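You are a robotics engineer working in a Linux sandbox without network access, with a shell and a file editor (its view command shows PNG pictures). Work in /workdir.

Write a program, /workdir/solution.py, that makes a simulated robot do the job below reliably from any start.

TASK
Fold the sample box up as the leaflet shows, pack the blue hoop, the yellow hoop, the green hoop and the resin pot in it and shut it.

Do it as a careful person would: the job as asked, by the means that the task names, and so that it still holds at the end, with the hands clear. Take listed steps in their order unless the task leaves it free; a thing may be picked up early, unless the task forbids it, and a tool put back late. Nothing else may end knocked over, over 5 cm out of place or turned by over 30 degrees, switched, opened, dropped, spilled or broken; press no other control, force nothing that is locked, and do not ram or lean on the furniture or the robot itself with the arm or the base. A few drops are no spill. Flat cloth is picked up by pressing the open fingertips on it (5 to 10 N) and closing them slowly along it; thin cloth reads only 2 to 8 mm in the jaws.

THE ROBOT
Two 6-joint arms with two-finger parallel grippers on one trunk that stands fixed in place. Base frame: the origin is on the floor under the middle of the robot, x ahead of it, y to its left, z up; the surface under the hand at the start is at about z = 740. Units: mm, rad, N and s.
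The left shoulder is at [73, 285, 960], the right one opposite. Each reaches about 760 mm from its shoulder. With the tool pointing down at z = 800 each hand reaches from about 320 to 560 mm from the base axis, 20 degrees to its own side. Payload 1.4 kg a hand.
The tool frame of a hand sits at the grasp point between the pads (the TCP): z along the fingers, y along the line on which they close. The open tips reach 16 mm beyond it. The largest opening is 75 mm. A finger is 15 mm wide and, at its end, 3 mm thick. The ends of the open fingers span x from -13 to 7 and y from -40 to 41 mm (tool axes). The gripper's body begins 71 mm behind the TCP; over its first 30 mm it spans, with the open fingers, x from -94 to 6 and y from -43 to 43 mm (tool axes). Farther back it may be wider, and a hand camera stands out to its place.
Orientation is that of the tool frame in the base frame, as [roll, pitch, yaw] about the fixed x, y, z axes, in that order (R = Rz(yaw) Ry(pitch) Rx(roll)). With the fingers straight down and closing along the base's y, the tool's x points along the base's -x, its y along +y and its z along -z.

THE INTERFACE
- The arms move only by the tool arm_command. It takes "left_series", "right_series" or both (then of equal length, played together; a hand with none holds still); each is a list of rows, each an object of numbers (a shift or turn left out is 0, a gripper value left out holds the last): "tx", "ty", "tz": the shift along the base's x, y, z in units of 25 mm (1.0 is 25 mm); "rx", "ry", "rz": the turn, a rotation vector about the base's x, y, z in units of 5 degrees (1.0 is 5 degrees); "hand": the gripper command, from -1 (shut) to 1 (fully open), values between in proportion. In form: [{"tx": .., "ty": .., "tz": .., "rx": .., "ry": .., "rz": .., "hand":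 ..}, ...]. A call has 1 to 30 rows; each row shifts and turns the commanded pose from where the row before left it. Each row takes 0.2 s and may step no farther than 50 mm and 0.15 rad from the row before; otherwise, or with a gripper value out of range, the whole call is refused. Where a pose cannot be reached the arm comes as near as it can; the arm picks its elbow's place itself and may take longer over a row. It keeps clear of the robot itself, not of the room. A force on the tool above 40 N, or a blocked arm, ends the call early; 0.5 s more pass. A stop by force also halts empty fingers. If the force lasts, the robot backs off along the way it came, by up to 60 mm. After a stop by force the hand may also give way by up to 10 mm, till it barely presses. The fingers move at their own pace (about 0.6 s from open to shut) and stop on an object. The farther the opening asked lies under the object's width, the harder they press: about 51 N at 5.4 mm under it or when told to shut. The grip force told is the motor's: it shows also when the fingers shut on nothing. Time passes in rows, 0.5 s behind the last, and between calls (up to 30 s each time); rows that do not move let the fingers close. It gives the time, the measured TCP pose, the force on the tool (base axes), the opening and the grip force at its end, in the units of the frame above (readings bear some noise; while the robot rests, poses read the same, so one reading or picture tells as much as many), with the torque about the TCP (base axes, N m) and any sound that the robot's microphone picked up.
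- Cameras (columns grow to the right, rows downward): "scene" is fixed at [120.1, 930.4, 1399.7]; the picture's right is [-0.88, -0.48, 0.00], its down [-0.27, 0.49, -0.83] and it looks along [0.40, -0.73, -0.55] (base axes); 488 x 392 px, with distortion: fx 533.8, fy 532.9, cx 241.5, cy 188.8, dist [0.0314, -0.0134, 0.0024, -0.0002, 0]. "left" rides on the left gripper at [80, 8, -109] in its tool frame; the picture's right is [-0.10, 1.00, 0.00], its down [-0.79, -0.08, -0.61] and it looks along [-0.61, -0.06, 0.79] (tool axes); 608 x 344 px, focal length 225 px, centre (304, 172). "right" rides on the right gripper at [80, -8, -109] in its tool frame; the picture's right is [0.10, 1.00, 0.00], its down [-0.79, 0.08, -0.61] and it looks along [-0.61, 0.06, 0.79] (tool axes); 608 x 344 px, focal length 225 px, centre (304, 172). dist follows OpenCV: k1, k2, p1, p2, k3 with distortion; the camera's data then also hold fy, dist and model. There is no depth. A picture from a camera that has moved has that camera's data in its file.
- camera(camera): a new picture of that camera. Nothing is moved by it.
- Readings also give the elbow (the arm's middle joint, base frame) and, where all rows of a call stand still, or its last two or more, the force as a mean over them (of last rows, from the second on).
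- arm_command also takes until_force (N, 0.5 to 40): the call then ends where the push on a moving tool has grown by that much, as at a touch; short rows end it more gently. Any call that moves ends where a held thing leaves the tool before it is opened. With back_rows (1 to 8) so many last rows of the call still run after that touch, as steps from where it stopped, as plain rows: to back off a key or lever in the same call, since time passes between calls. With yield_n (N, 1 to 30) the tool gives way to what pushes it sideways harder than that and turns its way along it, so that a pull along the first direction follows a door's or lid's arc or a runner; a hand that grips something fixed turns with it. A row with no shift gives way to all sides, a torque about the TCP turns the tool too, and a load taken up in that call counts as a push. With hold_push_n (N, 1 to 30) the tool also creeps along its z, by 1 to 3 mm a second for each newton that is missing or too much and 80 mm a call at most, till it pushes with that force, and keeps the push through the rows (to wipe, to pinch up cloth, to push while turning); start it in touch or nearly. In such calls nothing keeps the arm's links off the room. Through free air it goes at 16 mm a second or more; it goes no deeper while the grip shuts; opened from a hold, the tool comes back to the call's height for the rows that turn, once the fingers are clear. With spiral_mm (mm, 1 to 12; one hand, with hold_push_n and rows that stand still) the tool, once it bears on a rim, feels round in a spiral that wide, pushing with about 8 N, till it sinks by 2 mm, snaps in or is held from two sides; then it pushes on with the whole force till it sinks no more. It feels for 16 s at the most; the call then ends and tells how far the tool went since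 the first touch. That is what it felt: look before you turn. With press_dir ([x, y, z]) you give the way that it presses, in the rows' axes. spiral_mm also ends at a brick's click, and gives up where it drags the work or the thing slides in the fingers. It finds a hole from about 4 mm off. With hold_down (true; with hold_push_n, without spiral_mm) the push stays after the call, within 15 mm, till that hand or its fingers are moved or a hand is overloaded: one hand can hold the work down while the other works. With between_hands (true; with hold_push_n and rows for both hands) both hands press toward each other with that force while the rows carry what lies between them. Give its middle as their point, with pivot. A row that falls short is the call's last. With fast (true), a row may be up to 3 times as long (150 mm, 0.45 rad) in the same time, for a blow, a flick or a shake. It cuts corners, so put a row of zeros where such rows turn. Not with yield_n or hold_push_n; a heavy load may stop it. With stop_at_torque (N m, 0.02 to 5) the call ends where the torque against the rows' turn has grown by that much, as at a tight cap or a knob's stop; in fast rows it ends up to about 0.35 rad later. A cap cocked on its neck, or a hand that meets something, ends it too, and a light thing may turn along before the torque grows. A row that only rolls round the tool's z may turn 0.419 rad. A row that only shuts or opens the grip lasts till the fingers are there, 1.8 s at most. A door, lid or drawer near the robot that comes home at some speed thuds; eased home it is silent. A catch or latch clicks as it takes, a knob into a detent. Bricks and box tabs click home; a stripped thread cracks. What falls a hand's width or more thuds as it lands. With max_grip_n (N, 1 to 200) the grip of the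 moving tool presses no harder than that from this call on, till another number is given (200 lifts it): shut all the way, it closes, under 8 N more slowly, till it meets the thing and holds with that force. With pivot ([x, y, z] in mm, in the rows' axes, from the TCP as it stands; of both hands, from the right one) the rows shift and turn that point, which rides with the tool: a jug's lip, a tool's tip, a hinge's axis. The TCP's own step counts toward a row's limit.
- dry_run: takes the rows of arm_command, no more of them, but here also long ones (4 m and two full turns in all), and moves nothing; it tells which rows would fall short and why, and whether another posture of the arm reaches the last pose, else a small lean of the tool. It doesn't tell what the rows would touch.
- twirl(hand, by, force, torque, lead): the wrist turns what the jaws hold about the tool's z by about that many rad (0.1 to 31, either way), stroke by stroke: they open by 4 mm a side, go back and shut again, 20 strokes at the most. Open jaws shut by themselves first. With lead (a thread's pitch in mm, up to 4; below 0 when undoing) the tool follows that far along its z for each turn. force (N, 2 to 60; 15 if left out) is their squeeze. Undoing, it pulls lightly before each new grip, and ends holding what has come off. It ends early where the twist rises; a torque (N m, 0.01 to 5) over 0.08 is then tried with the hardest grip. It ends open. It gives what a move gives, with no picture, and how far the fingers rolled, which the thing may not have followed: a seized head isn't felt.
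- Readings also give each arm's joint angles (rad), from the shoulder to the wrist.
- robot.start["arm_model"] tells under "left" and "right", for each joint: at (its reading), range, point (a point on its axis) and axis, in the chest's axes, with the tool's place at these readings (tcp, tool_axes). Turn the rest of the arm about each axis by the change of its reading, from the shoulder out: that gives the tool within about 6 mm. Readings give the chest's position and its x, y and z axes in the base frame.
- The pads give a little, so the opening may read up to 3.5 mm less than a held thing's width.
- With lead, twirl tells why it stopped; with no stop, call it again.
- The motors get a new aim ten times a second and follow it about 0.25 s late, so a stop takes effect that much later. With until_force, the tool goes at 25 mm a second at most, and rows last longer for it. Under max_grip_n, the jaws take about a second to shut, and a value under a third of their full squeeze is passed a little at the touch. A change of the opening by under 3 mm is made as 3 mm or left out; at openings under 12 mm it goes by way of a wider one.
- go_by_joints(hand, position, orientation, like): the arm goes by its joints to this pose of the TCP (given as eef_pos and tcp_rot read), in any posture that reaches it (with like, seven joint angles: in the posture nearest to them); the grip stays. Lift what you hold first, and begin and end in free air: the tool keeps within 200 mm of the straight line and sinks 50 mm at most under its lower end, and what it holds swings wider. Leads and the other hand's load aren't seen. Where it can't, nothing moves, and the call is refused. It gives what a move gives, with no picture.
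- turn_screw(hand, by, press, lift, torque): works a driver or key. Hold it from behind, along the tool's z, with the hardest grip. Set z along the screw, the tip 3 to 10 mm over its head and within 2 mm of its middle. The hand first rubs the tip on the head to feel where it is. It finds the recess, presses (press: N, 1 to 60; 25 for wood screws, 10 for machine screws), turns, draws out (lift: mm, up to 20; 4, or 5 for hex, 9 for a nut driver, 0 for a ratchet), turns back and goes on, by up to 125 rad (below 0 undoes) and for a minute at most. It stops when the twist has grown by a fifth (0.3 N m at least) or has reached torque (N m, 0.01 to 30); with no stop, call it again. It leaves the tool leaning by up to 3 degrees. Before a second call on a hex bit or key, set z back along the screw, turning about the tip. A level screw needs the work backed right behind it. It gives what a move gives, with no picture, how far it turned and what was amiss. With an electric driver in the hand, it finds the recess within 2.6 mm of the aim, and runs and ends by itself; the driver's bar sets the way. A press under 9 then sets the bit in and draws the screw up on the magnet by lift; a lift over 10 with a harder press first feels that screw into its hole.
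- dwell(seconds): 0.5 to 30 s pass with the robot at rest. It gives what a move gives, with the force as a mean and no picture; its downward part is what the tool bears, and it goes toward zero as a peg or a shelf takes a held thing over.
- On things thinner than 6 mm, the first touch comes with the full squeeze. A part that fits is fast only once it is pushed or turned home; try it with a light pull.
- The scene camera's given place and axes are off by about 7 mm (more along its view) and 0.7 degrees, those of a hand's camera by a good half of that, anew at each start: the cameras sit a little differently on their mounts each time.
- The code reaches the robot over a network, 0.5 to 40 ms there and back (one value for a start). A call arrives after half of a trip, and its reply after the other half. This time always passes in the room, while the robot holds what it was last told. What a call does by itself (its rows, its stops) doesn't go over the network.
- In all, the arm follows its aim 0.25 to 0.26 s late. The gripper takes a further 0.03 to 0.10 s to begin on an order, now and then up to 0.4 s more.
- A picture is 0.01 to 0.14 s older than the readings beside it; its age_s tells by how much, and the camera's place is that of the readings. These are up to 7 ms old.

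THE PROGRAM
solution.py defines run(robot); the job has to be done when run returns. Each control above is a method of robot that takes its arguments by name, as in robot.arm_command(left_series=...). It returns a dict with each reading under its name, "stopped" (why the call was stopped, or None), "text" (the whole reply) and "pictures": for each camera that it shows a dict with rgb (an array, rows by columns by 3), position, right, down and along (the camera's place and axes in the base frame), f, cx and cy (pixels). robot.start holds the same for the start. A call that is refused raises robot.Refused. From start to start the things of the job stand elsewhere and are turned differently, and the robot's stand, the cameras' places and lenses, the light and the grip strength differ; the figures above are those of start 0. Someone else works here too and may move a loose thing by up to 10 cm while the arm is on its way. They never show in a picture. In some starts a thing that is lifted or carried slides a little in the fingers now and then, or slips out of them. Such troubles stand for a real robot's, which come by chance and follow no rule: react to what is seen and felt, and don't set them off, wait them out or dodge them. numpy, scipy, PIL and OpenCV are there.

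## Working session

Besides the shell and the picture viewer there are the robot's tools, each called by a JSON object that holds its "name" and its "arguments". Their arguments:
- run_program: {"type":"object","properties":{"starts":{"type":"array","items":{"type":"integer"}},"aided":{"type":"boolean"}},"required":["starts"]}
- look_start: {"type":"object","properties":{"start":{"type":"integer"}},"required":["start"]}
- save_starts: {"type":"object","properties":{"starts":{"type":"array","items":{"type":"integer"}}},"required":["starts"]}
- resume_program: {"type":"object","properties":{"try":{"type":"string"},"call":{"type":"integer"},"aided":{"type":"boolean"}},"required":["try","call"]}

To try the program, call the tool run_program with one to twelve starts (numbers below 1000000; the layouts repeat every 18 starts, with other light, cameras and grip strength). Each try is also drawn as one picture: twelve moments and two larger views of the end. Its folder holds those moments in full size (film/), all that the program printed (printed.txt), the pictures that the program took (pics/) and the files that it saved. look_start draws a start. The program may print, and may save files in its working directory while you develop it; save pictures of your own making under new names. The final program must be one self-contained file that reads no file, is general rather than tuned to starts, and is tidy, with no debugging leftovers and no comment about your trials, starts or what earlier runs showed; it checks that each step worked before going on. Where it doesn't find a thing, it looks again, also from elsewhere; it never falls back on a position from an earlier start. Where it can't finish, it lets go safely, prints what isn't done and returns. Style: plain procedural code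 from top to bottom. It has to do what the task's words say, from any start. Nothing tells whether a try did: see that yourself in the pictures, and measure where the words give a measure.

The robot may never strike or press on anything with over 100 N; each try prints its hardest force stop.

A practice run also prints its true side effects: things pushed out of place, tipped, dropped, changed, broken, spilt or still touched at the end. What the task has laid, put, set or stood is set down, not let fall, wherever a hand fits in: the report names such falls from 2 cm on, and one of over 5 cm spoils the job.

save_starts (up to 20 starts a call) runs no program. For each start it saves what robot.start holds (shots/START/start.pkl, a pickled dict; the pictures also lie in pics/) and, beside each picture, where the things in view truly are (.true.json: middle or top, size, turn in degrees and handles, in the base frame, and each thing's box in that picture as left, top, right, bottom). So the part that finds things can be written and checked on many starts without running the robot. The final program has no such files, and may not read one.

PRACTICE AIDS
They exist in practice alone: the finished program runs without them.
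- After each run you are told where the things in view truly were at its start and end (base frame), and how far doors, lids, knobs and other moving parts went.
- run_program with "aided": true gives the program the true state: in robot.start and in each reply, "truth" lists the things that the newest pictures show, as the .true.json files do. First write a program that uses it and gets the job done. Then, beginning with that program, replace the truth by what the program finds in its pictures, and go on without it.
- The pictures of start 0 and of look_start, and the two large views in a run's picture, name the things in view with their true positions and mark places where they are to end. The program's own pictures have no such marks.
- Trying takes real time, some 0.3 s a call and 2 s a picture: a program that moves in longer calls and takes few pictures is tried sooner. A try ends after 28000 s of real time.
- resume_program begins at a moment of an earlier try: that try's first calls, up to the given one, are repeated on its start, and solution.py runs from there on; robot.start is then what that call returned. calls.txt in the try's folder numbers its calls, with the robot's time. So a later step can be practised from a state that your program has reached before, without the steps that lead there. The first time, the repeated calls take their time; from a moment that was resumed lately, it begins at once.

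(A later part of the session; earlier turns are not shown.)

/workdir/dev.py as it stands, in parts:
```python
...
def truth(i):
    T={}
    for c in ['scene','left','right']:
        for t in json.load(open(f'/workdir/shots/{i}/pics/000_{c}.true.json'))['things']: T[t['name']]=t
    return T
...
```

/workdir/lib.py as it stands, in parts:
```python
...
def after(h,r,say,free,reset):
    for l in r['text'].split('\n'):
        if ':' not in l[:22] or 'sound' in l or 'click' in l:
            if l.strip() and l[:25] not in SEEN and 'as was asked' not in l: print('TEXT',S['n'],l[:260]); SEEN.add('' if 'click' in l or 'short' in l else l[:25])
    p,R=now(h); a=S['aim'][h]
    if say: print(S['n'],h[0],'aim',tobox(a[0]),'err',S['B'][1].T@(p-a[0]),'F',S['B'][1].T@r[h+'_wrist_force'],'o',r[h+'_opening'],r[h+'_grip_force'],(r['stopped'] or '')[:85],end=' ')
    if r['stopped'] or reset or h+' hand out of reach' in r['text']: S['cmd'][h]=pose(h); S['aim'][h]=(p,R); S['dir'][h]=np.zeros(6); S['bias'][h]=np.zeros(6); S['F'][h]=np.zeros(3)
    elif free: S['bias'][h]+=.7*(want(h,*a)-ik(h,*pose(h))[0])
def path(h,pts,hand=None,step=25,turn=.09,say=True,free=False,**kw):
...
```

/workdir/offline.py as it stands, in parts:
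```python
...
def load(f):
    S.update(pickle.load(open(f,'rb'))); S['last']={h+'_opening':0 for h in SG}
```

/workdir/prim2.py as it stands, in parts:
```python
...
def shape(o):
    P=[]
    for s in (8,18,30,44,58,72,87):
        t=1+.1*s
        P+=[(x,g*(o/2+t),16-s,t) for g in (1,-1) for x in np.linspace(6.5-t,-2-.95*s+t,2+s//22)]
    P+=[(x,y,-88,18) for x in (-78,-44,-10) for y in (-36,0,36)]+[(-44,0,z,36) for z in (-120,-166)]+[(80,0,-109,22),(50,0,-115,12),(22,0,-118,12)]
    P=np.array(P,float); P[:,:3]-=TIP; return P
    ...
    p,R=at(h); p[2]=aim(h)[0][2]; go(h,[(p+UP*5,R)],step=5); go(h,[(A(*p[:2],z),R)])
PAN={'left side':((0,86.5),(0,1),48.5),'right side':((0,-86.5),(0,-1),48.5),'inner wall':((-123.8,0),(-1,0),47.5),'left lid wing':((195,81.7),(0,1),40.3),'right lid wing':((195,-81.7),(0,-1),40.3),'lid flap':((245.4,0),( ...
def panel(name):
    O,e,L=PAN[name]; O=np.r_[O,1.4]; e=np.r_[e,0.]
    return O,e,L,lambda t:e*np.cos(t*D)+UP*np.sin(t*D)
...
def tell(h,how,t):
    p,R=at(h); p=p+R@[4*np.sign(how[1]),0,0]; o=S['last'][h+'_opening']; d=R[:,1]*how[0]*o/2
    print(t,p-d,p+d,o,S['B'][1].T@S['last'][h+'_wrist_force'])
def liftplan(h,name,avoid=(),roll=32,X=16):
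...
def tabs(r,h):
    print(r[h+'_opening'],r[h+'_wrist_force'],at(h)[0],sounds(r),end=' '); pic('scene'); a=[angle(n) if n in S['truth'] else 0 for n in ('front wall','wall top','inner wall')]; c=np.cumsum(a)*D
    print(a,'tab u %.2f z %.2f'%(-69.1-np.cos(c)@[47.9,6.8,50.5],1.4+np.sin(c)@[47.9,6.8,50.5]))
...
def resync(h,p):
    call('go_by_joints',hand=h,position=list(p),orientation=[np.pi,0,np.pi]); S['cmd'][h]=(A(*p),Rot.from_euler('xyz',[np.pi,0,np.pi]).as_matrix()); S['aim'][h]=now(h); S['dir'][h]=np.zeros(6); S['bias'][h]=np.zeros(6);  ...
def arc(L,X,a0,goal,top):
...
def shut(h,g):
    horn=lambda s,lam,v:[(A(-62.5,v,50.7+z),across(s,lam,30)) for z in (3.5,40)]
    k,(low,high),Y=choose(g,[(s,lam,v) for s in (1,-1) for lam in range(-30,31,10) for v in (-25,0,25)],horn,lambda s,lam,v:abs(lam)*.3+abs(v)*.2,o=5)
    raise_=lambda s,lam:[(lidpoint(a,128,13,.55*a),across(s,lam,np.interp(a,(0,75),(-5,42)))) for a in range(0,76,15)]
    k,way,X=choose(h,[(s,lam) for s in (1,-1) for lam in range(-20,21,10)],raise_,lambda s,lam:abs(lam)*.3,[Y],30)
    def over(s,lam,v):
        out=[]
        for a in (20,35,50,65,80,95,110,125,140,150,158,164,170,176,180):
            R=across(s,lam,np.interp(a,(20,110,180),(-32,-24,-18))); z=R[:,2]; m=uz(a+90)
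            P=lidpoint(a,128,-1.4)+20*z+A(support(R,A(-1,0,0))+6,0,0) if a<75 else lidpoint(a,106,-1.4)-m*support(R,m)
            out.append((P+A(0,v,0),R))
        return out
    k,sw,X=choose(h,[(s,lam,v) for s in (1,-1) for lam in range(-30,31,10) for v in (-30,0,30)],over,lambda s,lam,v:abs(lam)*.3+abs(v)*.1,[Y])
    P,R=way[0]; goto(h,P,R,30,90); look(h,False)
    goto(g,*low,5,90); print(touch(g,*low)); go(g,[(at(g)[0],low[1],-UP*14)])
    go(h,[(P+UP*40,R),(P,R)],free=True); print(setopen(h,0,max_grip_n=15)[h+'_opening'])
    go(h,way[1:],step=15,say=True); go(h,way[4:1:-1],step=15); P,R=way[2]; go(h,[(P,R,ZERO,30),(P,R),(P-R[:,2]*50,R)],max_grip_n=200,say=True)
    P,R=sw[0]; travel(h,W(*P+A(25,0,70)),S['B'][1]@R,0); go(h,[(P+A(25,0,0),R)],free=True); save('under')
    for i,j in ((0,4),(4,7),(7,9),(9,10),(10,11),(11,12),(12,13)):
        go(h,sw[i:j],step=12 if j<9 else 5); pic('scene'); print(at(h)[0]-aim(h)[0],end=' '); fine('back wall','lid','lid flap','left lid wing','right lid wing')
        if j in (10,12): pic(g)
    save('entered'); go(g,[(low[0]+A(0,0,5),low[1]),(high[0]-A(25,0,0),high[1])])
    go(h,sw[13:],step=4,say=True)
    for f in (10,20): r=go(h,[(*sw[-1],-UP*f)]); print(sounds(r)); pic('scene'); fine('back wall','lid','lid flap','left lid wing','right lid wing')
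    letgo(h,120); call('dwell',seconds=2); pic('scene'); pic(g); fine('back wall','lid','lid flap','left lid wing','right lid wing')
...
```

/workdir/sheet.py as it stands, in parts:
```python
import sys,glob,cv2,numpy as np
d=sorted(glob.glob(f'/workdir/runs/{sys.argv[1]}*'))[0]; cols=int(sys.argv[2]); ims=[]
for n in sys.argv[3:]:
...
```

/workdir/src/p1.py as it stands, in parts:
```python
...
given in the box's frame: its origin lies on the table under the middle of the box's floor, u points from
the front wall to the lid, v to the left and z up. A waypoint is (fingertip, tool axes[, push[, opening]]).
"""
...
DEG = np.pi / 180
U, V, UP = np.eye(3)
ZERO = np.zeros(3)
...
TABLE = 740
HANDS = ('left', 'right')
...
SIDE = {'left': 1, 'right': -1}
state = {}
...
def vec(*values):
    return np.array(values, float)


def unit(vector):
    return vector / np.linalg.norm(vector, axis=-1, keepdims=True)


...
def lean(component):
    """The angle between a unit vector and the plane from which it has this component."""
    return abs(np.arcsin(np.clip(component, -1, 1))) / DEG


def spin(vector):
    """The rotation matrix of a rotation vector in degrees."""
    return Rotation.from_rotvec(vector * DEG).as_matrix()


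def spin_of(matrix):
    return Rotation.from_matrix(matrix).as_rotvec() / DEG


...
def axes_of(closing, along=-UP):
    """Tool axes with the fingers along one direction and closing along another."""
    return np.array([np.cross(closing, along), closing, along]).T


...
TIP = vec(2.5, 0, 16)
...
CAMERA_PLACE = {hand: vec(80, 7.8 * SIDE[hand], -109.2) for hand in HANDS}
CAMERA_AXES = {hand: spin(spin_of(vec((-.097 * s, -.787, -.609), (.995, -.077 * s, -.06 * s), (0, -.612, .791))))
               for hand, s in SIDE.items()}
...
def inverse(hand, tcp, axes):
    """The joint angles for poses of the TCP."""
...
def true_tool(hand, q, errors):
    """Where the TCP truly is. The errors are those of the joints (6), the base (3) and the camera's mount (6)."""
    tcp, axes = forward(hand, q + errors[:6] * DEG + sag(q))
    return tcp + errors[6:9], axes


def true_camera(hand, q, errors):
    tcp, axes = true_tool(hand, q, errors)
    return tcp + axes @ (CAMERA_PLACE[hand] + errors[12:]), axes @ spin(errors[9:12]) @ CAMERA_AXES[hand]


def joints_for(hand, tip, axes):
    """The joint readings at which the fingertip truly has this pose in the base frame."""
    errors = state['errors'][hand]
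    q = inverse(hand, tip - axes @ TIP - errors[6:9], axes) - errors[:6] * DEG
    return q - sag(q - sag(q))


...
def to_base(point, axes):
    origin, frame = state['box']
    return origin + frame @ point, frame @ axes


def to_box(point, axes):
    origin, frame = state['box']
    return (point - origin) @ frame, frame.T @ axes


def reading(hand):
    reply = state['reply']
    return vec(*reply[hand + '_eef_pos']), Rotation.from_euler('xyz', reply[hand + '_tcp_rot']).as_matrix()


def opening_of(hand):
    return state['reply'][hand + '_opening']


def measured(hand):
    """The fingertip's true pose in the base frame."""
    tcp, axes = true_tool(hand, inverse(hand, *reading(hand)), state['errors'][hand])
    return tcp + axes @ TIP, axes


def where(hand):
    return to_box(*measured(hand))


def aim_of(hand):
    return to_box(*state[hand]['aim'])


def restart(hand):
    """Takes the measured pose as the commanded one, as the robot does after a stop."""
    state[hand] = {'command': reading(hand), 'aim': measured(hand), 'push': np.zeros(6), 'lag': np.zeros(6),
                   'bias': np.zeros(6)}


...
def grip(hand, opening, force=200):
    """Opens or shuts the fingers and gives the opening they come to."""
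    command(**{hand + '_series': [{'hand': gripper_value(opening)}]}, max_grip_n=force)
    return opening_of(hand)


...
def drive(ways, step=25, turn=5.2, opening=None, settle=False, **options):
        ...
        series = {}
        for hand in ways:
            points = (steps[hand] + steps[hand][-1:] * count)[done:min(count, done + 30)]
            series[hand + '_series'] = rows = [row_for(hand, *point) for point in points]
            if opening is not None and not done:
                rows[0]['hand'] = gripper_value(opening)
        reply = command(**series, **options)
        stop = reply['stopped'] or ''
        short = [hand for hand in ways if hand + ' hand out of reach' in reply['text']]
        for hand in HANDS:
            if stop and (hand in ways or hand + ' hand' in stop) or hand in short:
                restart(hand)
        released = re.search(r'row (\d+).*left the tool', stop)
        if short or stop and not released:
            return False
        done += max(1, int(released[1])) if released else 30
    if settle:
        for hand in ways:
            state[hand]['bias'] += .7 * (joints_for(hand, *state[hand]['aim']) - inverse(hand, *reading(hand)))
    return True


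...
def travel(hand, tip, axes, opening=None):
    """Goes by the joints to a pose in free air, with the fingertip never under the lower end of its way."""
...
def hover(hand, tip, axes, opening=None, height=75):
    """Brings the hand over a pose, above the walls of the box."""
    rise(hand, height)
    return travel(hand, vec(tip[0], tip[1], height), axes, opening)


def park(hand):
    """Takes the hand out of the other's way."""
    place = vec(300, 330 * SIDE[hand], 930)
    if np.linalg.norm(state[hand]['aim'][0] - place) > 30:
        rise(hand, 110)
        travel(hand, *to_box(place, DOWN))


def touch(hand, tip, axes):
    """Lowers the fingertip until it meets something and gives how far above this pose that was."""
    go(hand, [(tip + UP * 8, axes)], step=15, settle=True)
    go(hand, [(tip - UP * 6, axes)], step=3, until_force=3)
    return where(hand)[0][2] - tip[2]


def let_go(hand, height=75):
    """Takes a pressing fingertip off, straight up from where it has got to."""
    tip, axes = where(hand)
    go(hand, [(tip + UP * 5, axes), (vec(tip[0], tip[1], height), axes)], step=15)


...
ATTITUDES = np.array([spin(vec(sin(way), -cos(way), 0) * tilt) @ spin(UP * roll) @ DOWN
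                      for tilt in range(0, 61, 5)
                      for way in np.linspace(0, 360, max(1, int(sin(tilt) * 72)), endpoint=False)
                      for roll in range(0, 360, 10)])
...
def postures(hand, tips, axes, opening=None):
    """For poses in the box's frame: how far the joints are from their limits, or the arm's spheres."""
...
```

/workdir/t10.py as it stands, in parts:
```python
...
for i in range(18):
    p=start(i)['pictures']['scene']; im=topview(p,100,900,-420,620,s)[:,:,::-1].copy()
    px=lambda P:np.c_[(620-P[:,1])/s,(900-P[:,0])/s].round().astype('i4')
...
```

```bash
cd /workdir && python3 - <<'EOF'
s=open('src/p1.py').read()
s=s.replace("""        short = [hand for hand in ways if hand + ' hand out of reach' in reply['text']]
        for hand in HANDS:
            if stop and (hand in ways or hand + ' hand' in stop) or hand in short:
                restart(hand)
""","""        short = [hand for hand in ways if hand + ' hand out of reach' in reply['text']]
        for hand in HANDS:
            if hand in ways and "row's line" in stop:
                state[hand]['command'][0][2], state[hand]['aim'][0][2] = reading(hand)[0][2], measured(hand)[0][2]
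            elif stop and (hand in ways or hand + ' hand' in stop) or hand in short:
                restart(hand)
""")
open('src/p1.py','w').write(s)
EOF
cat > src/p2.py <<'EOF'


# ---------------------------------------------------------------- the box

CARD = 2.8


def mirrored(*half):
    return [*half, *[(u, -v) for u, v in reversed(half)]]


def lay_out_panels():
    """Each panel's parent, a point of its crease, the way out from there and its outline in the flat blank."""
    panels = {
        'floor': (None, (0, 0), U, mirrored((-69.1, 86.5), (69, 86.5))),
        'front wall': ('floor', (-69.1, 0), -U, mirrored((-117, 87.5), (-69.1, 87.5))),
        'wall top': ('front wall', (-117, 0), -U, mirrored((-123.8, 83.5), (-117, 83.5))),
        'inner wall': ('wall top', (-123.8, 0), -U, mirrored((-171.3, 80.7), (-123.8, 83.5))),
        'back wall': ('floor', (69, 0), U, mirrored((69, 87), (117.4, 87))),
        'lid': ('back wall', (117.4, 0), U, mirrored((117.4, 83), (245.4, 83))),
        'lid flap': ('lid', (245.4, 0), U, mirrored((245.4, 77), (284.2, 65)))}
    for side, s in SIDE.items():
        for name, parent, crease, out, outline in (
                ('tab', 'inner wall', (-171.3, 0), -U, ((-171.3, 29), (-174.3, 31), (-174.3, 64), (-171.3, 66))),
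                ('side', 'floor', (0, 86.5), V * s, ((-67, 86.5), (-67, 135), (67, 135), (67, 86.5))),
                ('front ear', side + ' side', (-65.7, 0), -U,
                 ((-65.7, 90), (-126, 90), (-126, 122.5), (-104.5, 133), (-65.7, 133))),
                ('back ear', side + ' side', (65.7, 0), U,
                 ((65.7, 90), (120.7, 90), (120.7, 122.5), (101, 133), (65.7, 133))),
                ('lid wing', 'lid', (195, 81.7), V * s,
                 ((124, 81.7), (125.5, 92), (130, 98.5), (145, 110.5), (166, 122), (222.5, 122), (237.5, 81.7)))):
            panels[f'{side} {name}'] = (parent, vec(*crease) * (1, s), out, vec(*outline) * (1, s))
    return {name: (parent, vec(*crease, CARD / 2), out, vec(*[(u, v, CARD / 2) for u, v in outline]))
            for name, (parent, crease, out, outline) in panels.items()}


def rim_of(corners):
    """Points every 4 mm round a polygon, and the rim's direction at each, which is zero at the corners."""
    points, directions = [], []
    for start, end in zip(corners, np.roll(corners, -1, 0)):
        shares = np.linspace(0, 1, 1 + int(np.linalg.norm(end - start) / 4), endpoint=False)[:, None]
        points.append(start + (end - start) * shares)
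        directions.append(unit(end - start) * (shares > 0))
    return np.vstack(points), np.vstack(directions)


PANELS = lay_out_panels()
RIMS = {name: rim_of(panel[3]) for name, panel in PANELS.items()}
FLAT = dict.fromkeys(PANELS, 0.)


def lineage(name):
    return [] if name is None else [name] + lineage(PANELS[name][0])


def panel_poses(angles):
    """For each panel, the shift and the turn that take it from the flat blank to its folded place."""
    poses = {None: (ZERO, np.eye(3))}
    for name, (parent, crease, out, _) in PANELS.items():
        shift, turn = poses[parent]
        folded = turn @ spin(np.cross(out, UP) * angles[name])
        poses[name] = (shift + turn @ crease - folded @ crease, folded)
    return poses


def set_box(x, y, yaw):
    state['box'] = (vec(x, y, TABLE), spin(UP * yaw))


def box_pose():
    origin, frame = state['box']
    return vec(origin[0], origin[1], np.arctan2(frame[1, 0], frame[0, 0]) / DEG)


# ---------------------------------------------------------------- seeing

def prepare(camera, picture):
    """A picture with its camera's pose and with maps of its light and of where it shows card (1) or none (-1)."""
    rgb, focal, centre = picture['rgb'], picture['f'], vec(picture['cx'], picture['cy'])
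    if 'dist' in picture:
        lens = vec((focal, 0, centre[0]), (0, picture['fy'], centre[1]), (0, 0, 1))
        rgb = cv2.undistort(rgb, lens, vec(*picture['dist']), None, lens * vec(1, focal / picture['fy'], 1))
    axes = spin(spin_of(vec(picture['right'], picture['down'], picture['along']).T))
    view = {'focal': focal, 'centre': centre, 'pose': (vec(*picture['position']), axes)}
    if camera in HANDS:
        tool = axes @ CAMERA_AXES[camera].T
        view['joints'] = inverse(camera, view['pose'][0] - tool @ CAMERA_PLACE[camera], tool)
        view['pose'] = true_camera(camera, view['joints'], state['errors'][camera])
    rgb = cv2.GaussianBlur(rgb.astype(np.float32), (0, 0), .7)
    if camera not in state['white']:
        state['white'][camera] = np.median(rgb[rgb[..., 2] >= np.percentile(rgb[..., 2], 85)], 0)
    rgb = view['rgb'] = rgb / state['white'][camera]
    light = view['light'] = rgb.mean(2)
    tint = view['tint'] = (rgb[..., 0] - rgb[..., 2]) / (3 * light + .15)
    card = np.clip((tint - .055) / .035, -1, 1)
    view['card'] = card * (light > np.where(card > 0, .15, .42)) * (tint < .22)
    return view


def take(camera):
    return prepare(camera, state['robot'].camera(camera=camera)['pictures'][camera])


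def project(view, pose, points):
    """The pixels of points for a camera of this pose; those behind it lie far outside the picture."""
    local = (points - pose[0]) @ pose[1]
    return view['centre'] + view['focal'] * local[..., :2] / np.maximum(local[..., 2:], 5)


def pixel_values(image, pixels):
    return map_coordinates(image, [pixels[..., 1], pixels[..., 0]], order=1, cval=0)


def outline(view, pose, angles):
    """The box's outline as the camera sees it: its points, their panels and the outward normals in the picture."""
    height, width = view['light'].shape
    mask = np.zeros((2 * height, 2 * width), np.uint8)
    poses, faces, tangents, owners = panel_poses(angles), [], [], []
    for name, (points, directions) in RIMS.items():
        shift, turn = poses[name]
        both = shift + (points[:, None] + vec(UP, -UP) * CARD / 2) @ turn.T
        ahead = (both[:, 0] - pose[0]) @ pose[1][:, 2] > 15
        if ahead.any():
            corners = (project(view, pose, both[ahead]).reshape(-1, 2) * 32).astype(np.int32)
            cv2.fillConvexPoly(mask, cv2.convexHull(corners), 1, shift=4)
        keep = ahead & directions.any(1)
        faces.append(both[keep])
        tangents.append(directions[keep] @ turn.T)
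        owners += [name] * keep.sum()
    faces, tangents = np.vstack(faces), np.vstack(tangents)
    pixels = project(view, pose, faces)
    along = project(view, pose, faces[:, 0] + tangents) - pixels[:, 0]
    normals = unit(along[:, ::-1] * (1, -1) + 1e-9)
    faces, pixels, normals = np.vstack([faces] * 2), np.vstack([pixels] * 2), np.vstack([normals, -normals])
    outer = np.arange(len(faces)), np.einsum('nfk,nk->nf', pixels, normals).argmax(1)
    covered = pixel_values(mask, 2 * (pixels[outer][:, None] + normals[:, None] * vec(-1.5, 1, 2.5, 4.5)[:, None]))
    free = (covered == (1, 0, 0, 0)).all(1)
    return faces[outer][free], np.array(owners * 2)[free], normals[free], mask[::2, ::2]


def edge_offsets(view, pixels, normals, reach):
    """How far along the normals card gives way to the table, and for which pixels it does so within reach."""
    offsets = np.arange(-reach - 3, reach + 3.1, .5)
    lines = pixels[:, None] + normals[:, None] * offsets[:, None]
    card, light, tint = (pixel_values(view[key], lines) for key in ('card', 'light', 'tint'))
    colour = tint * (light + .05)
    drop = (colour[:, 4:-8] - colour[:, 8:-4]) * (card[:, :-12] > .3) * (card[:, 12:] < -.3)
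    peak = np.clip(drop.argmax(1), 1, drop.shape[1] - 2)
    before, at, after = (drop[np.arange(len(peak)), peak + k] for k in (-1, 0, 1))
    found = (at > .015) & (at >= before) & (at >= after)
    return offsets[peak + 6] + .25 * (before - after) / np.minimum(before - 2 * at + after, -1e-5), found


def fit_box(view, pose, angles, pivot, spread, bends, reaches):
    """Fits the box's outline to a picture; gives the camera's pose in the box's frame, the angles and the support.

    The box may turn about the pivot and shift, with the spread as standard deviations, and its creases may
    give by the bends. The support is the number of outline points on an edge, and their share.
    """
    spread = np.r_[spread, list(bends.values())]
    change, fitted, turned = np.zeros(len(spread)), pose, dict(angles)
    for reach in reaches:
        points, owners, normals, _ = outline(view, fitted, turned)
        pixels = project(view, fitted, points)
        offsets, found = edge_offsets(view, pixels, normals, reach)
        inward = ((pixels - view['centre']) * normals).sum(1) / view['focal']
        depth = (points - fitted[0]) @ fitted[1][:, 2]
        slope = np.c_[normals, -inward] @ fitted[1].T * (view['focal'] / depth)[:, None]
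        columns, poses = [np.cross(points - pivot, slope) * DEG, slope], panel_poses(turned)
        for name in bends:
            (shift, turn), (_, crease, out, _) = poses[name], PANELS[name]
            moved = np.isin(owners, [other for other in PANELS if name in lineage(other)])
            columns.append(np.cross(points - shift - turn @ crease, slope) @ turn @ np.cross(out, UP) * DEG * moved)
        slopes, step = np.column_stack(columns), 0 * change
        for _ in range(4):
            weighted = slopes.T * found / (1 + ((offsets - slopes @ step) / (.3 + reach / 6)) ** 2) / (1 + reach / 2)
            step = np.linalg.solve(weighted @ slopes + np.diag(spread ** -2), weighted @ offsets - change / spread ** 2)
        change += step
        back = spin(-change[:3])
        fitted = (pivot + back @ (pose[0] - pivot - change[3:6]), back @ pose[1])
        turned.update({name: angles[name] + bend for name, bend in zip(bends, change[6:])})
    beside = pixel_values(view['card'], pixels[:, None] + normals[:, None] * vec(-3, 3)[:, None])
    support = (found & (abs(offsets) < 1.5)).sum()
    return fitted, turned, (support, support / max(1, support, (abs(beside) > .3).all(1).sum()))


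def search(view, image, inside, outside, around, reach, step, turns):
    """The place (x, y, yaw) round a given one at which a shape has the image high inside and low outside."""
    shifts = np.arange(-reach, reach + .1, step)
    places = vec(*itertools.product(around[0] + shifts, around[1] + shifts, [TABLE]))
    image, best = cv2.GaussianBlur(image, (0, 0), 1.5), (-np.inf,)
    for yaw in around[2] + turns:
        pixels = project(view, view['pose'], places[:, None] + np.vstack([inside, outside]) @ spin(UP * yaw).T)
        values = cv2.remap(image, pixels.astype(np.float32), None, cv2.INTER_NEAREST)
        scores = values[:, :len(inside)].mean(1) - values[:, len(inside):].mean(1)
        best = max(best, (scores.max(), *places[scores.argmax(), :2], yaw))
    return vec(*best[1:])


def search_box(view, reach, step, turns):
    """Looks for the box, folded as it is, round the place where it was."""
    above = {'focal': 400, 'centre': vec(300, 300), 'light': np.zeros((600, 600))}
    eye = to_box(*view['pose'])[0]
    pose = (eye, axes_of(unit(np.cross(U, U * 55 - eye)), unit(U * 55 - eye)))
    above['focal'] = np.linalg.norm(eye - U * 55) * .8
    points, _, normals, _ = outline(above, pose, state['angles'])
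    points, aside = points[::4], normals[::4] @ pose[1][:, :2].T
    sight = points - eye
    aside = unit(aside - sight * aside[:, 2:] / sight[:, 2:]) * (4 + .6 * step)
    set_box(*search(view, view['card'], points - aside, points + aside, box_pose(), reach, step, turns))


def fit_flat(view):
    """The pose of the camera over the flat blank, from the picture alone, or None."""
    pose = to_box(*view['pose'])
    pivot = pose[0] + pose[1][:, 2] * 150
    pose, _, (count, share) = fit_box(view, pose, FLAT, pivot, vec(4, 4, 4, 25, 25, 25), {},
                                      (30, 30, 20, 20, 12, 8, 5, 3, 3, 3))
    return pose if count > 70 and share > .75 else None


def fingertips(view):
    """The pixels of the open fingers' tips, in a hand's own picture."""
    tips = []
    for left in (215, 335):
        patch = cv2.resize(view['light'][125:185, left:left + 60], None, fx=4, fy=4)
        dark = patch < (np.percentile(patch[-20:], 8) + min(np.median(patch[:20]), .7)) / 2
        dark = cv2.morphologyEx(dark.astype(np.uint8), cv2.MORPH_OPEN, np.ones((7, 7)))
        count, labels, stats, _ = cv2.connectedComponentsWithStats(dark)
        if count < 2:
            return np.full((2, 2), np.nan)
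        rows, columns = np.nonzero(labels == 1 + stats[1:, cv2.CC_STAT_AREA].argmax())
        tips.append((left + (columns[rows < rows.min() + 14].mean() + .5) / 4 - .5, 124.5 + rows.min() / 4))
    return vec(*tips)


def solve_errors(sightings):
    """Finds the errors of both arms and the blank's place that best explain the views of the blank."""
    tip_corners = vec((6.5, -39.4, 16), (6.5, 39.4, 16))
    usual = np.r_[[3] * 6, [10] * 3, [.5] * 3, [4] * 3]

    def misfits(guess):
        set_box(*guess[:3])
        out = []
        for hand, errors in zip(HANDS, guess[3:].reshape(2, -1)):
            out.append(errors / usual)
            for view in sightings[hand]:
                (place, axes), seen = to_box(*true_camera(hand, view['joints'], errors)), view['seen']
                out += [spin_of(seen[1] @ axes.T) / .3, place - seen[0] + 150 * (axes - seen[1])[:, 2]]
            if sightings[hand]:
                mount = (CAMERA_PLACE[hand] + errors[12:], spin(errors[9:12]) @ CAMERA_AXES[hand])
                tips = np.nanmedian([view['tips'] for view in sightings[hand]], 0)
                out.append(np.nan_to_num(project(sightings[hand][0], mount, tip_corners) - tips).ravel() / .4)
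        return np.concatenate(out)

    guess = np.r_[box_pose(), state['errors']['left'], state['errors']['right']]
    guess = least_squares(misfits, guess, loss='soft_l1', f_scale=2, x_scale=np.r_[10, 10, 2, usual, usual],
                          max_nfev=15).x
    set_box(*guess[:3])
    for hand, errors in zip(HANDS, guess[3:].reshape(2, -1)):
        q = joints_for(hand, *state[hand]['aim'])
        state['errors'][hand] = errors
        tcp, axes = true_tool(hand, q, errors)
        state[hand]['aim'] = (tcp + axes @ TIP, axes)


def viewpoints(hand, count):
    """Poses from which the hand's camera sees the blank well, in postures as unlike each other as can be."""
    random = np.random.default_rng(0)
    axes = ATTITUDES[random.integers(len(ATTITUDES), size=6000)]
    tips = random.uniform((-130, -130, 60), (130, 130, 110), (len(axes), 3))
    eyes, sights = tips + axes @ (CAMERA_PLACE[hand] - TIP), axes @ CAMERA_AXES[hand]
    corners = np.vstack([PANELS[name][3] for name in PANELS if 'ear' in name or 'wing' in name or 'wall' in name])
    local = (corners - eyes[:, None]) @ sights
    x, y = local[..., 0] / np.maximum(local[..., 2], 1), local[..., 1] / np.maximum(local[..., 2], 1)
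    shown = ((abs(x) < 1.3) & (y > -.72) & (y < np.where(abs(x) < .7, 0, .3))).mean(1)
    good = (lean(axes[:, 2, 2]) > 52) & (postures(hand, tips[:, None], axes[:, None])[:, 0] > .12)
    spheres = postures(hand, tips, axes, 75)
    good &= ((spheres[..., 0] - spheres[..., 3] > 175) | (spheres[..., 2] - spheres[..., 3] > 870)).all(1)
    good &= shown >= min(.6, np.percentile(shown[good], 60))
    tips, axes = tips[good], axes[good]
    joints = vec(*[joints_for(hand, *to_base(*pose)) for pose in zip(tips, axes)]) * (1, 1.5, 1, 1.5, 1.5, .6)
    chosen = [int(np.argmax(shown[good] - .3 * np.linalg.norm(joints - joints.mean(0), axis=1)))]
    while len(chosen) < count:
        chosen.append(cdist(joints, joints[chosen]).min(1).argmax())
    chosen[1:] = sorted(chosen[1:], key=lambda index: joints[index, 5])
    return [(tips[index], axes[index]) for index in chosen]


def find_blank():
    """Finds the flat blank and measures on it how the arms and their cameras differ from their readings."""
    sightings = {hand: [] for hand in HANDS}
    first = {camera: prepare(camera, picture) for camera, picture in state['robot'].start['pictures'].items()}
    for hand in HANDS:
        if hand == 'right':
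            park('left')
        else:
            set_box(400, 100, 0)
            search_box(first['scene'], 260, 13, np.arange(0, 360, 5))
            park('right')
        for pose in viewpoints(hand, 9):
            travel(hand, *pose, 75)
            view, before = take(hand), state['box']
            if len(sightings[hand]) < 2:
                search_box(view, 72, 8, np.arange(-12, 13, 3))
            view.update(seen=fit_flat(view), tips=fingertips(view))
            state['box'] = before
            if view['seen']:
                sightings[hand].append(view)
                solve_errors(sightings)
        if len(sightings[hand]) < 5:
            raise RuntimeError('the flat blank was not found')
    park('right')
EOF
cat > /tmp/t.py <<'EOF'
import sys,time,glob,pickle; sys.path.insert(0,'/workdir')
import numpy as np; np.set_printoptions(precision=2,suppress=True,linewidth=160)
open('/workdir/box.py','w').write(open('/workdir/src/p1.py').read()+open('/workdir/src/p2.py').read())
import box as b; from dev import start,truth
for i in range(18):
    s=start(i); b.state.update(reply=s,errors={h:np.zeros(15) for h in b.HANDS},white={},angles=dict(b.FLAT)); b.set_box(400,100,0)
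    t=time.time(); v=b.prepare('scene',s['pictures']['scene']); b.search_box(v,260,13,np.arange(0,360,5)); T=truth(i)['sample box']; tp=np.r_[T['centre'][:2],T['yaw']+90]
    e=b.box_pose()-tp; e[2]=(e[2]+180)%360-180; t1=time.time()-t
    v=b.prepare('left',s['pictures']['left']); b.search_box(v,72,8,np.arange(-12,13,3)); e2=b.box_pose()-tp; e2[2]=(e2[2]+180)%360-180
    pose=b.to_box(*v['pose']); t=time.time()
    p,_,sup=b.fit_box(v,pose,b.FLAT,pose[0]+pose[1][:,2]*150,b.vec(4,4,4,25,25,25),{},(30,30,20,20,12,8,5,3,3,3)); t2=time.time()-t
    vp=[b.viewpoints(h,9) for h in b.HANDS]
    print(i,e,e2,np.array(sup),round(t1,1),round(t2,2),round(time.time()-t,1),b.fingertips(v).ravel())
EOF
python3 /tmp/t.py
```

```text
0 [ 12. -21.   0.] [ 4. 11.  0.] [259.   1.] 0.9 0.06 0.2 [242.27 151.75 369.68 140.75]
1 [6. 4. 1.] [-2.  4. -2.] [294.   1.] 0.8 0.06 0.2 [245.72 157.25 362.69 147.25]
2 [-2.  6.  2.] [ -2. -18.  -1.] [207.   1.] 0.7 0.06 0.2 [246.01 144.75 366.92 133.25]
3 [-17.  17.   2.] [-9.  9.  2.] [267.   1.] 0.8 0.06 0.2 [246.23 148.75 366.43 138.  ]
4 [ 3. -4.  0.] [-21.   4.   3.] [218.   1.] 0.8 0.06 0.2 [241.77 145.75 367.43 134.75]
5 [14.  8. -3.] [ 14. -40.   3.] [235.   1.] 0.8 0.06 0.2 [245.06 147.75 362.98 137.  ]
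6 [-40.  51.   1.] [16.  3.  4.] [194.   1.] 0.7 0.06 0.2 [243.   144.75 367.37 133.25]
7 [-11. -16.   0.] [5. 0. 3.] [261.   1.] 0.8 0.07 0.2 [239.3  146.75 372.71 134.5 ]
8 [-8. -9.  0.] [  8. -17.  -3.] [271.   1.] 0.8 0.06 0.1 [245.93 150.75 365.84 140.25]
9 [-17.  21.   1.] [-25.   5.   1.] [236.   1.] 0.9 0.06 0.2 [242.16 145.5  357.99 135.5 ]
10 [18.  5. -2.] [-22.  13.   4.] [227.     0.99] 0.8 0.06 0.2 [249.6  144.   367.15 133.75]
11 [ 12. -15.  -4.] [28.  9. -4.] [225.     0.99] 0.8 0.06 0.2 [238.48 151.25 366.87 140.5 ]
12 [ -7. -16.   2.] [-15.   0.  -1.] [205.   1.] 0.8 0.05 0.1 [241.65 151.75 363.02 139.75]
13 [-12.  15.   3.] [12. 23. -3.] [284.   1.] 0.8 0.06 0.2 [248.16 152.25 369.21 141.75]
14 [-7. 22.  2.] [  9. -18.  -1.] [247.   1.] 0.8 0.07 0.2 [242.94 150.5  362.4  139.25]
15 [-4. 16. -2.] [-20.   0.  -2.] [228.     0.99] 0.8 0.06 0.2 [245.75 144.75 370.17 133.75]
16 [ 9. 14.  1.] [  9. -18.   1.] [232.   1.] 0.8 0.06 0.2 [246.29 154.75 361.86 146.  ]
17 [ 30. -28.   3.] [  6. -20.   0.] [209.   1.] 0.9 0.06 0.2 [242.84 145.   360.59 134.25]
```

```bash
cd /workdir && cat >> src/p2.py <<'EOF'


def likeliest_angle(view, pose, angles, name):
    """The angle of a panel at which the box best covers the card in the picture; in doubt, the expected one."""
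    trials = angles[name] + np.arange(-120, 61, 3)
    trials = trials[trials >= (-60 if 'ear' in name else -2)]
    scores = vec(*[(outline(view, pose, {**angles, name: angle})[3] * view['card']).sum() for angle in trials])
    return trials[np.argmax(scores - 2 * abs(trials - angles[name]))]


def look(hand, *doubtful):
    """Measures the box's place and angles with a hand's camera; the doubtful panels may be at any angle."""
    view, before = take(hand), state['box']
    spread = vec(.4, .4, 3, 8, 8, 1.5)
    bends = {name: 4 for name, angle in state['angles'].items() if angle or name in doubtful}
    for reach, step, turn in ((0, 0, 0), (36, 6, 12), (130, 10, 45)):
        state['box'] = before
        if reach:
            search_box(view, reach, step, np.arange(-turn, turn + 1, 3))
        tip, angles = where(hand)[0], dict(state['angles'])
        pose = fit_box(view, to_box(*view['pose']), angles, tip, spread, {}, (14, 10, 6))[0]
        for name in doubtful:
            angles[name] = likeliest_angle(view, pose, angles, name)
        pose, angles, (count, share) = fit_box(view, pose, angles, tip, spread, bends, (8, 5, 3, 3))
        state['support'] = count, share
        if count > 35 and share > .65:
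            frame, tip = view['pose'][1] @ pose[1].T, measured(hand)[0]
            yaw = np.arctan2(frame[1, 0], frame[0, 0]) / DEG
            set_box(*(tip - spin(UP * yaw) @ (pose[0] + (tip - view['pose'][0]) @ frame))[:2], yaw)
            state['angles'] = angles
            return True
    state['box'] = before
    return False
EOF
cat > src/p3.py <<'EOF'


# ---------------------------------------------------------------- folding a flat panel up

def rest_angle(angle):
    """The angle to which a crease springs back after a fold to this one."""
    return .583 * (angle - 14.6)


def panel_length(name):
    _, crease, out, corners = PANELS[name]
    return ((corners - crease) @ out).max()


def compass_pose(name, stance, inset, opening, roll, press=0, height=0):
    """The waypoint with the inner fingertip inset from a panel's crease and the hand rolled inward about it."""
    (_, crease, out, _), (side, slant, offset) = PANELS[name], stance
    inner = crease - out * inset + np.cross(UP, out) * offset + UP * (CARD / 2 + height + 2 * sin(max(roll, 0)))
    axes = axes_of(side * ray(out, roll), ray(out, roll - 90)) @ spin(-V * slant)
    tip = inner + ray(out, roll) * opening / 2 - axes[:, 0] * 4 * np.sign(slant)
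    return tip, axes, np.r_[-UP * press, np.cross(inner - tip, -UP * press) * np.interp(roll, (-2, 4), (.3, 1))]


def compass_arc(length, inset, start, goal, most=38):
    """Rows of (panel's angle, hand's roll, opening) in which the outer finger takes a panel toward the goal."""
    rows, roll, half = [], max(-2.6, min(start - 58, 25)), CARD / 2
    for angle in np.arange(start, max(start + 5, goal) + .1):
        x, z = inset + length * cos(angle), length * sin(angle) - half
        if not rows:
            depth = z * cos(roll) - x * sin(roll)
        sticking = (np.arctan2(z, x) - np.arcsin(min(1, depth / np.hypot(x, z)))) / DEG
        on_face = np.arctan2(.68 * length * sin(angle) - half * cos(angle) - half,
                             inset + .68 * length * cos(angle) + half * sin(angle)) / DEG
        if sticking > most and angle - most < 55:
            break
        roll = min(most, max(roll, sticking) if angle < 100 else np.clip(on_face, roll - 1, roll + 1))
        edge = x * cos(roll) + z * sin(roll)
        if edge < 3:
            break
        rows.append((angle, roll, edge + half * sin(angle - roll) if angle < 90 + roll else
                     (inset * sin(angle) + half * (1 + cos(angle))) / sin(angle - roll)))
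    return vec(*rows)


def compass_plan(name, goal):
    """The inset and the arc of the next pass over a panel."""
    length, start = panel_length(name), max(0, state['angles'][name])
    inset = round(min(length + 8, 68 - length * cos(start))) if start > 10 else 3 if name == 'inner wall' else 7
    return inset, compass_arc(length, inset, start, goal if start > 30 else min(goal, 82))


def compass_pass(hand, name, stance, inset, arc):
    """Presses the inner fingertip on the card while the outer finger folds the panel, and lets it spring back."""
    def pose(opening, roll, press=0):
        return compass_pose(name, stance, inset, opening, roll, press, height)

    def bite(angle, roll):
        return np.interp(angle - roll, (50, 65), (1, 0))

    (start, roll, opening), height, slack = arc[0], 0, 0
    wide = min(75, opening + 9)
    tip, axes, _ = pose(wide, roll)
    go(hand, [(tip - axes[:, 2] * 50, axes, ZERO, wide)], settle=True, max_grip_n=200)
    height = touch(hand, tip, axes)
    if height > 6:
        return let_go(hand)
    go(hand, [pose(wide, roll, 16)])
    if start < 45:
        go(hand, [pose(opening + 2, roll, 16)], opening=25, max_grip_n=10)
        slack = grip(hand, 25, 10) - opening
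    pace = np.maximum(abs(np.diff(arc[:, 1])) / np.where(arc[1:, 1] < 3, 1.2, 3.5), abs(np.diff(arc[:, 2])) / 3.1)
    pace = np.r_[0, np.cumsum(pace)]
    rows = vec(*[np.interp(np.linspace(0, pace[-1], int(pace[-1]) + 2), pace, column) for column in arc.T]).T
    for part in np.array_split(rows, min(len(rows), max(3, len(rows) // 6))):
        way = [(*pose(opening + slack * bite(angle, roll), roll, 22), opening + (slack - 3) * bite(angle, roll))
               for angle, roll, opening in part]
        go(hand, way, step=9, max_grip_n=10 if part[0, 0] - part[0, 1] < 55 else 22)
        if bite(*part[-1, :2]) == 1:
            slack = opening_of(hand) - part[-1, 2]
    rest = state['angles'][name] = max(start, rest_angle(arc[-1, 0]))
    back = [(opening + slack * bite(angle, roll), roll) for angle, roll, opening in rows[::-1] if angle > rest + 3]
    go(hand, [(*pose(opening, roll, 14), opening) for opening, roll in back], step=9, max_grip_n=200)
    wide = min(75, back[-1][0] + 8)
    tip, axes, push = pose(wide, back[-1][1], 6)
    go(hand, [(tip, axes, push, wide), (tip - axes[:, 2] * 5, axes), (tip - axes[:, 2] * 50, axes)], step=12)


def fold(name, goal, enough):
    """Folds a panel in passes as far as the goal, until it stays at an angle that is enough."""
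    def trial(*stance):
        return [compass_pose(name, stance, *pose) for pose in
                ((7, 65, -2.5), (20, 55, 38), (45, 25, 38), (7, 65, 0, 0, 72), (50, 70, 25, 0, 65))]

    offsets = (0,) if name == 'inner wall' or 'wing' in name else (-30, 0, 30)
    _, hand, stance, _ = choose(HANDS, [(1, -1), range(-15, 36, 5), offsets], trial,
                                lambda side, slant, offset: abs(slant - 14) * .4 + abs(offset) * .2, opening=70)
    park(OTHER[hand])
    for _ in range(9):
        inset, arc = compass_plan(name, goal)
        wide = min(75, arc[0, 2] + 9)
        hover(hand, *compass_pose(name, stance, inset + 10, wide, arc[0, 1])[:2], wide)
        observe(hand, name)
        if state['angles'][name] >= enough:
            return
        compass_pass(hand, name, stance, *compass_plan(name, goal))
    raise RuntimeError(f'the {name} does not stay up')


def observe(hand, *doubtful):
    """Looks at the box; where it isn't made out from here, from higher up as well."""
    if not look(hand, *doubtful):
        tip, axes = aim_of(hand)
        for shift in (UP * 60, UP * 60 - to_box(ZERO, DOWN)[1][:, 0] * -60):
            go(hand, [(tip + shift, axes)], settle=True)
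            if look(hand, *doubtful):
                break
        else:
            raise RuntimeError('the box was lost from sight')
        hover(hand, tip, axes, height=tip[2])


def raise_sides():
    for side in HANDS:
        fold(side + ' side', 165, 82)
        for end in ('front', 'back'):
            state['angles'][f'{side} {end} ear'] = -30


def raise_wings_and_flap():
    for side in HANDS:
        fold(side + ' lid wing', 176, 89)
    fold('lid flap', 110, 47)
EOF
cat > src/p9.py <<'EOF'


# ---------------------------------------------------------------- the job

def begin(robot):
    state.update(robot=robot, reply=robot.start, clicks=0, white={}, angles=dict(FLAT),
                 errors={hand: np.zeros(15) for hand in HANDS})
    for hand in HANDS:
        restart(hand)
EOF
cat > build.sh <<'EOF'
#!/bin/sh
cd /workdir && cat src/p*.py > box.py && python3 -c "import box"
EOF
chmod +x build.sh; ./build.sh
cat > hooks.py <<'EOF'
"""dev only: logging, dumps, checkpoints"""
import sys,pickle,inspect,time,traceback,numpy as np,shutil
import box as b
np.set_printoptions(precision=1,suppress=True,linewidth=220)
H={'n':0,'truth':{},'G':None,'verbose':False}; LOG=open('log.txt','w'); shutil.copy('/workdir/box.py','box_used.py')
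def short(n): return ''.join(w[0] for w in n.replace('lid wing','wing').split())
def true_angles(): return {n:t['now'] for n,t in H['truth'].items() if 'now' in t}
def true_pose():
    t=H['truth'].get('sample box')
    if not t: return None
    p=np.r_[t['centre'][:2],t['yaw']+90]
    if H['G'] is not None: e,t0=H['G']; p=np.r_[e[:2]+b.spin(b.UP*(e[2]-t0[2]))[:2,:2]@(p[:2]-t0[:2]),p[2]+e[2]-t0[2]]
    return p
def angs(): return ' '.join(f'{short(n)}={a:.0f}' for n,a in sorted(true_angles().items()) if abs(a)>.5)
def log(*a,show=False):
    print(*a,file=LOG,flush=True)
    if show or H['verbose']: print(*a)
def caller():
    fs=[f for f in inspect.stack(0) if f.filename.endswith('box.py') or f.filename.endswith('solution.py')]
    fs=[f for f in fs if f.function not in ('command','drive','go','take')]
    return '<'.join(f'{f.function}:{f.lineno}' for f in fs[:2])
class Proxy:
    def __init__(s,r): s.r=r; s.start=r.start; s.Refused=r.Refused; s.note(r.start)
    def note(s,r):
        if 'truth' in r: H['truth'].update({t['name'].replace('sample box ',''):t for t in r['truth']})
    def __getattr__(s,name):
        def f(**kw):
            r=getattr(s.r,name)(**kw); H['n']+=1; s.note(r)
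            if name=='camera':
                H['pic']=r['pictures'][kw['camera']]; return r
            old=b.state['reply']; b.state['reply']=r; out=[H['n'],f"{r['clock']:.0f}s",caller()]
            for h in b.HANDS:
                if h+'_series' in kw and 'box' in b.state:
                    p,R=b.where(h); a,Q=b.aim_of(h)
                    out+=[h[0].upper(),len(kw[h+'_series']),a,'e',p-a,'F',(r[h+'_wrist_force']@b.state['box'][1]).round(0),f"o{r[h+'_opening']:.1f} g{r[h+'_grip_force']:.0f}"]
            txt=[l[:170] for l in r['text'].split('\n') if 'heard' in l or 'out of reach' in l]
            stop=r['stopped'] or ''; bad=stop and 'as was asked' not in stop
            log(*out,'|',angs(),*txt,stop[:90] if bad else '')
            if bad or txt: print('!',*out[:3],*txt,stop[:90] if bad else '')
            b.state['reply']=old
            return r
        return f
def snapshot(): return {k:v for k,v in b.state.items() if k not in ('robot','reply')}
_look=b.look
def look(hand,*names):
    st=pickle.dumps(dict(snapshot(),reply={k:v for k,v in b.state['reply'].items() if k not in ('pictures','truth')})); ok=_look(hand,*names); tp=true_pose(); ta=true_angles()
    pickle.dump(dict(state=st,hand=hand,names=names,pic=H['pic'],pose=tp,angles=ta,things=H['truth']),open(f"look{H['n']:03d}.pkl",'wb'))
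    e=b.box_pose()-tp if tp is not None else 0
    log(H['n'],'LOOK',hand[0],caller(),ok,'%d %.2f'%b.state['support'],b.box_pose(),'err',e,*[f"{short(n)}={a:.0f}/{ta.get(n,0):.0f}" for n,a in b.state['angles'].items() if n in names or abs(a-ta.get(n,a))>4],show=bool(names) or not ok)
    if H.get('cheat'):
        b.state['angles'].update({n:(a if abs(a)>.5 else 0.) for n,a in ta.items() if n in b.PANELS and abs(a-b.state['angles'][n])>5})
        if not ok: b.set_box(*tp)
        return True
    return ok
b.look=look
_choose=b.choose
def choose(*a,**k):
    r=_choose(*a,**k); log('CHOOSE',caller(),f'{r[0]:.0f}',*r[1:3],show=r[0]>45); return r
b.choose=choose
def save(name):
    pickle.dump((snapshot(),H['n'],H['G'],H['truth']),open(name+'.pkl','wb')); log('SAVED',name,'call',H['n'],f"{b.state['reply']['clock']:.0f}s",b.box_pose(),angs(),show=True)
def start(robot,saved=None,**opts):
    H.update(opts); b.begin(Proxy(robot))
    if saved:
        st,H['n'],H['G'],t=pickle.load(open('/workdir/runs/'+saved+'.pkl','rb')); b.state.update(st); H['truth']={**t,**H['truth']}
def steps(*names):
    for n in names:
        try: getattr(b,n)()
        except Exception: print(traceback.format_exc(limit=-2)); return False
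        if n=='find_blank' and H['truth']:
            tp=true_pose(); H['G']=(b.box_pose(),tp); log('frame',b.box_pose()-tp,*b.state['errors'].values())
        save(n)
    return True
EOF
cat > solution.py <<'EOF'
import sys; sys.path.insert(0,'/workdir')
from hooks import *
def run(robot):
    start(robot,cheat=True)
    steps('find_blank','raise_sides')
EOF
```

```text
(no output)
```

{"name": "run_program", "arguments": {"starts": [0], "aided": true}}

```text
start 0: the program ran to its end; ended at 313 s after 194 calls; force stops 0; side effects: none; picture: runs/066_start0/film.png
truly, at the start (base frame, mm): sample box middle [375.0, 17.0, 741.0], turned -80.0 degrees; blue hoop middle [428.0, -212.0, 758.0], turned 169.0 degrees; sample box inside top [377.0, 17.0, 743.0], turned -80.0 degrees; yellow hoop middle [350.0, -197.0, 758.0], turned 169.0 degrees; green hoop middle [413.0, -295.0, 758.0], turned 169.0 degrees; resin pot middle [334.0, -280.0, 759.0], turned 169.0 degrees; sample box front wall middle [283.0, 1.0, 741.0], turned to -0.0 degrees (shut 90.0, open 0.0); sample box wall top middle [256.0, -3.0, 741.0], turned to -0.0 degrees (shut 90.0, open 0.0); sample box inner wall middle [230.0, -8.0, 741.0], turned to -0.0 degrees (shut 90.0, open 0.0); sample box left front ear middle [263.0, 110.0, 741.0], turned to -0.0 degrees (shut 90.0, open 0.0); sample box right front ear middle [300.0, -108.0, 741.0], turned to -0.0 degrees (shut 90.0, open 0.0); sample board middle [381.0, -246.0, 744.0], turned 169.0 degrees; sample box left side middle [357.0, 126.0, 741.0], turned to 0.0 degrees (shut 90.0, open 0.0); sample box right side middle [394.0, -92.0, 741.0], turned to 0.0 degrees (shut 90.0, open 0.0); sample box back wall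 middle [467.0, 33.0, 741.0], turned to -0.0 degrees (shut 90.0, open 0.0); sample box left back ear middle [448.0, 141.0, 741.0], turned to 0.0 degrees (shut 90.0, open 0.0)
truly, at the end (base frame, mm): sample box middle [372.0, -3.0, 742.0], turned -82.0 degrees; blue hoop middle [428.0, -215.0, 758.0], turned 170.0 degrees; sample box inside top [374.0, -3.0, 743.0], turned -82.0 degrees; yellow hoop middle [350.0, -201.0, 758.0], turned 170.0 degrees; green hoop middle [414.0, -297.0, 758.0], turned 170.0 degrees; resin pot middle [335.0, -283.0, 759.0], turned 170.0 degrees; sample box right side middle [385.0, -93.0, 765.0], turned to 79.0 degrees (shut 90.0, open 0.0); sample box right back ear middle [477.0, -81.0, 765.0], turned to -2.7 degrees (shut 90.0, open 0.0); sample box right front ear middle [292.0, -108.0, 765.0], turned to -2.7 degrees (shut 90.0, open 0.0); sample box back wall middle [465.0, 10.0, 742.0], turned to -0.0 degrees (shut 90.0, open 0.0); sample box front wall middle [280.0, -16.0, 742.0], turned to 0.1 degrees (shut 90.0, open 0.0); sample box left side middle [359.0, 88.0, 765.0], turned to 78.2 degrees (shut 90.0, open 0.0); sample box wall top middle [253.0, -20.0, 742.0], turned to -0.0 degrees (shut 90.0, open 0.0); sample box inner wall middle [226.0, -24.0, 742.0], turned to -0.0 degrees (shut 90.0, open 0.0); sample box left back ear middle [451.0, 101.0, 765.0], turned to -0.3 degrees (shut 90.0, open 0.0); sample box left front ear middle [265.0, 74.0, 765.0], turned to -0.2 degrees (shut 90.0, open 0.0)
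truly, parts that move: sample box front wall turns from 90 (shut) to 0 (open) degrees: -0 at the start, -0 to 0.1 on the way, 0.1 at the end; sample box wall top turns from 90 (shut) to 0 (open) degrees: -0 at the start, -0 to -0 on the way, -0 at the end; sample box inner wall turns from 90 (shut) to 0 (open) degrees: -0 at the start, -0 to -0 on the way, -0 at the end; sample box left front ear turns from 90 (shut) to 0 (open) degrees: -0 at the start, -7.1 to -0 on the way, -0.2 at the end; sample box right front ear turns from 90 (shut) to 0 (open) degrees: -0 at the start, -15.7 to 0.2 on the way, -2.7 at the end; sample box left side turns from 90 (shut) to 0 (open) degrees: 0 at the start, 0 to 140.3 on the way, 78.2 at the end; sample box right side turns from 90 (shut) to 0 (open) degrees: 0 at the start, 0 to 142 on the way, 79 at the end; sample box back wall turns from 90 (shut) to 0 (open) degrees: -0 at the start, -0 to -0 on the way, -0 at the end
SAVED find_blank call 40 76s [388.8  17.1   9.8] 
42 LOOK r observe:866<fold:857 True 184 1.00 [390.4  15.9   9.2] err [ 1.6 -1.3 -0.6] ls=-1/0
56 LOOK r observe:866<fold:857 True 179 1.00 [388.8  14.1  10.2] err [-0.9 -1.1  0.4] ls=17/19
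70 LOOK r observe:866<fold:857 True 177 1.00 [388.6  11.2  10.7] err [-1.2  0.  -0.1] ls=37/37
! 80 135s compass_pass:832<fold:860 stopped in row 6 (right hand): the held thing left the tool; the commanded pose is now the
85 LOOK r observe:866<fold:857 True 147 1.00 [386.4   0.9  12. ] err [-1.4  0.7  0.2] ls=76/73
97 LOOK r observe:866<fold:857 True 123 0.87 [378.8   5.9  10.5] err [-6.9  5.8 -1.3] ls=82/57
110 LOOK r observe:866<fold:857 True 140 1.00 [382.5   1.4  11.3] err [-4.2  4.2 -0.5] ls=83/78
112 LOOK r observe:866<fold:857 True 163 0.78 [387.1  -3.9  11.8] err [ 0.4 -1.1 -0.1] lfe=-30/-0 lbe=-31/-0 rs=-2/0
126 LOOK r observe:866<fold:857 True 173 1.00 [385.7  -3.9  10.6] err [-2.   1.   0.8] rs=-1/0
140 LOOK r observe:866<fold:857 True 167 1.00 [386.9  -6.3   9.7] err [-1.8  0.6 -0.1] rs=19/19
154 LOOK r observe:866<fold:857 True 160 1.00 [386.7  -8.5   9.4] err [-2.  -0.6  0.6] rs=40/40
169 LOOK r observe:866<fold:857 True 126 0.99 [384.8  -7.9   9.1] err [-1.9 -3.1  0.3] rs=76/71
181 LOOK r observe:866<fold:857 True 134 1.00 [384.8  -8.9   8.8] err [-1.9 -3.   0. ] rs=58/55
194 LOOK r observe:866<fold:857 True 128 0.98 [382.6  -6.7   8.6] err [-3.2 -3.8  0.8] ls=83/78 rs=83/79
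SAVED raise_sides call 194 312s [382.6  -6.7   8.6] ls=78 rbe=-3 rfe=-3 rs=79
```

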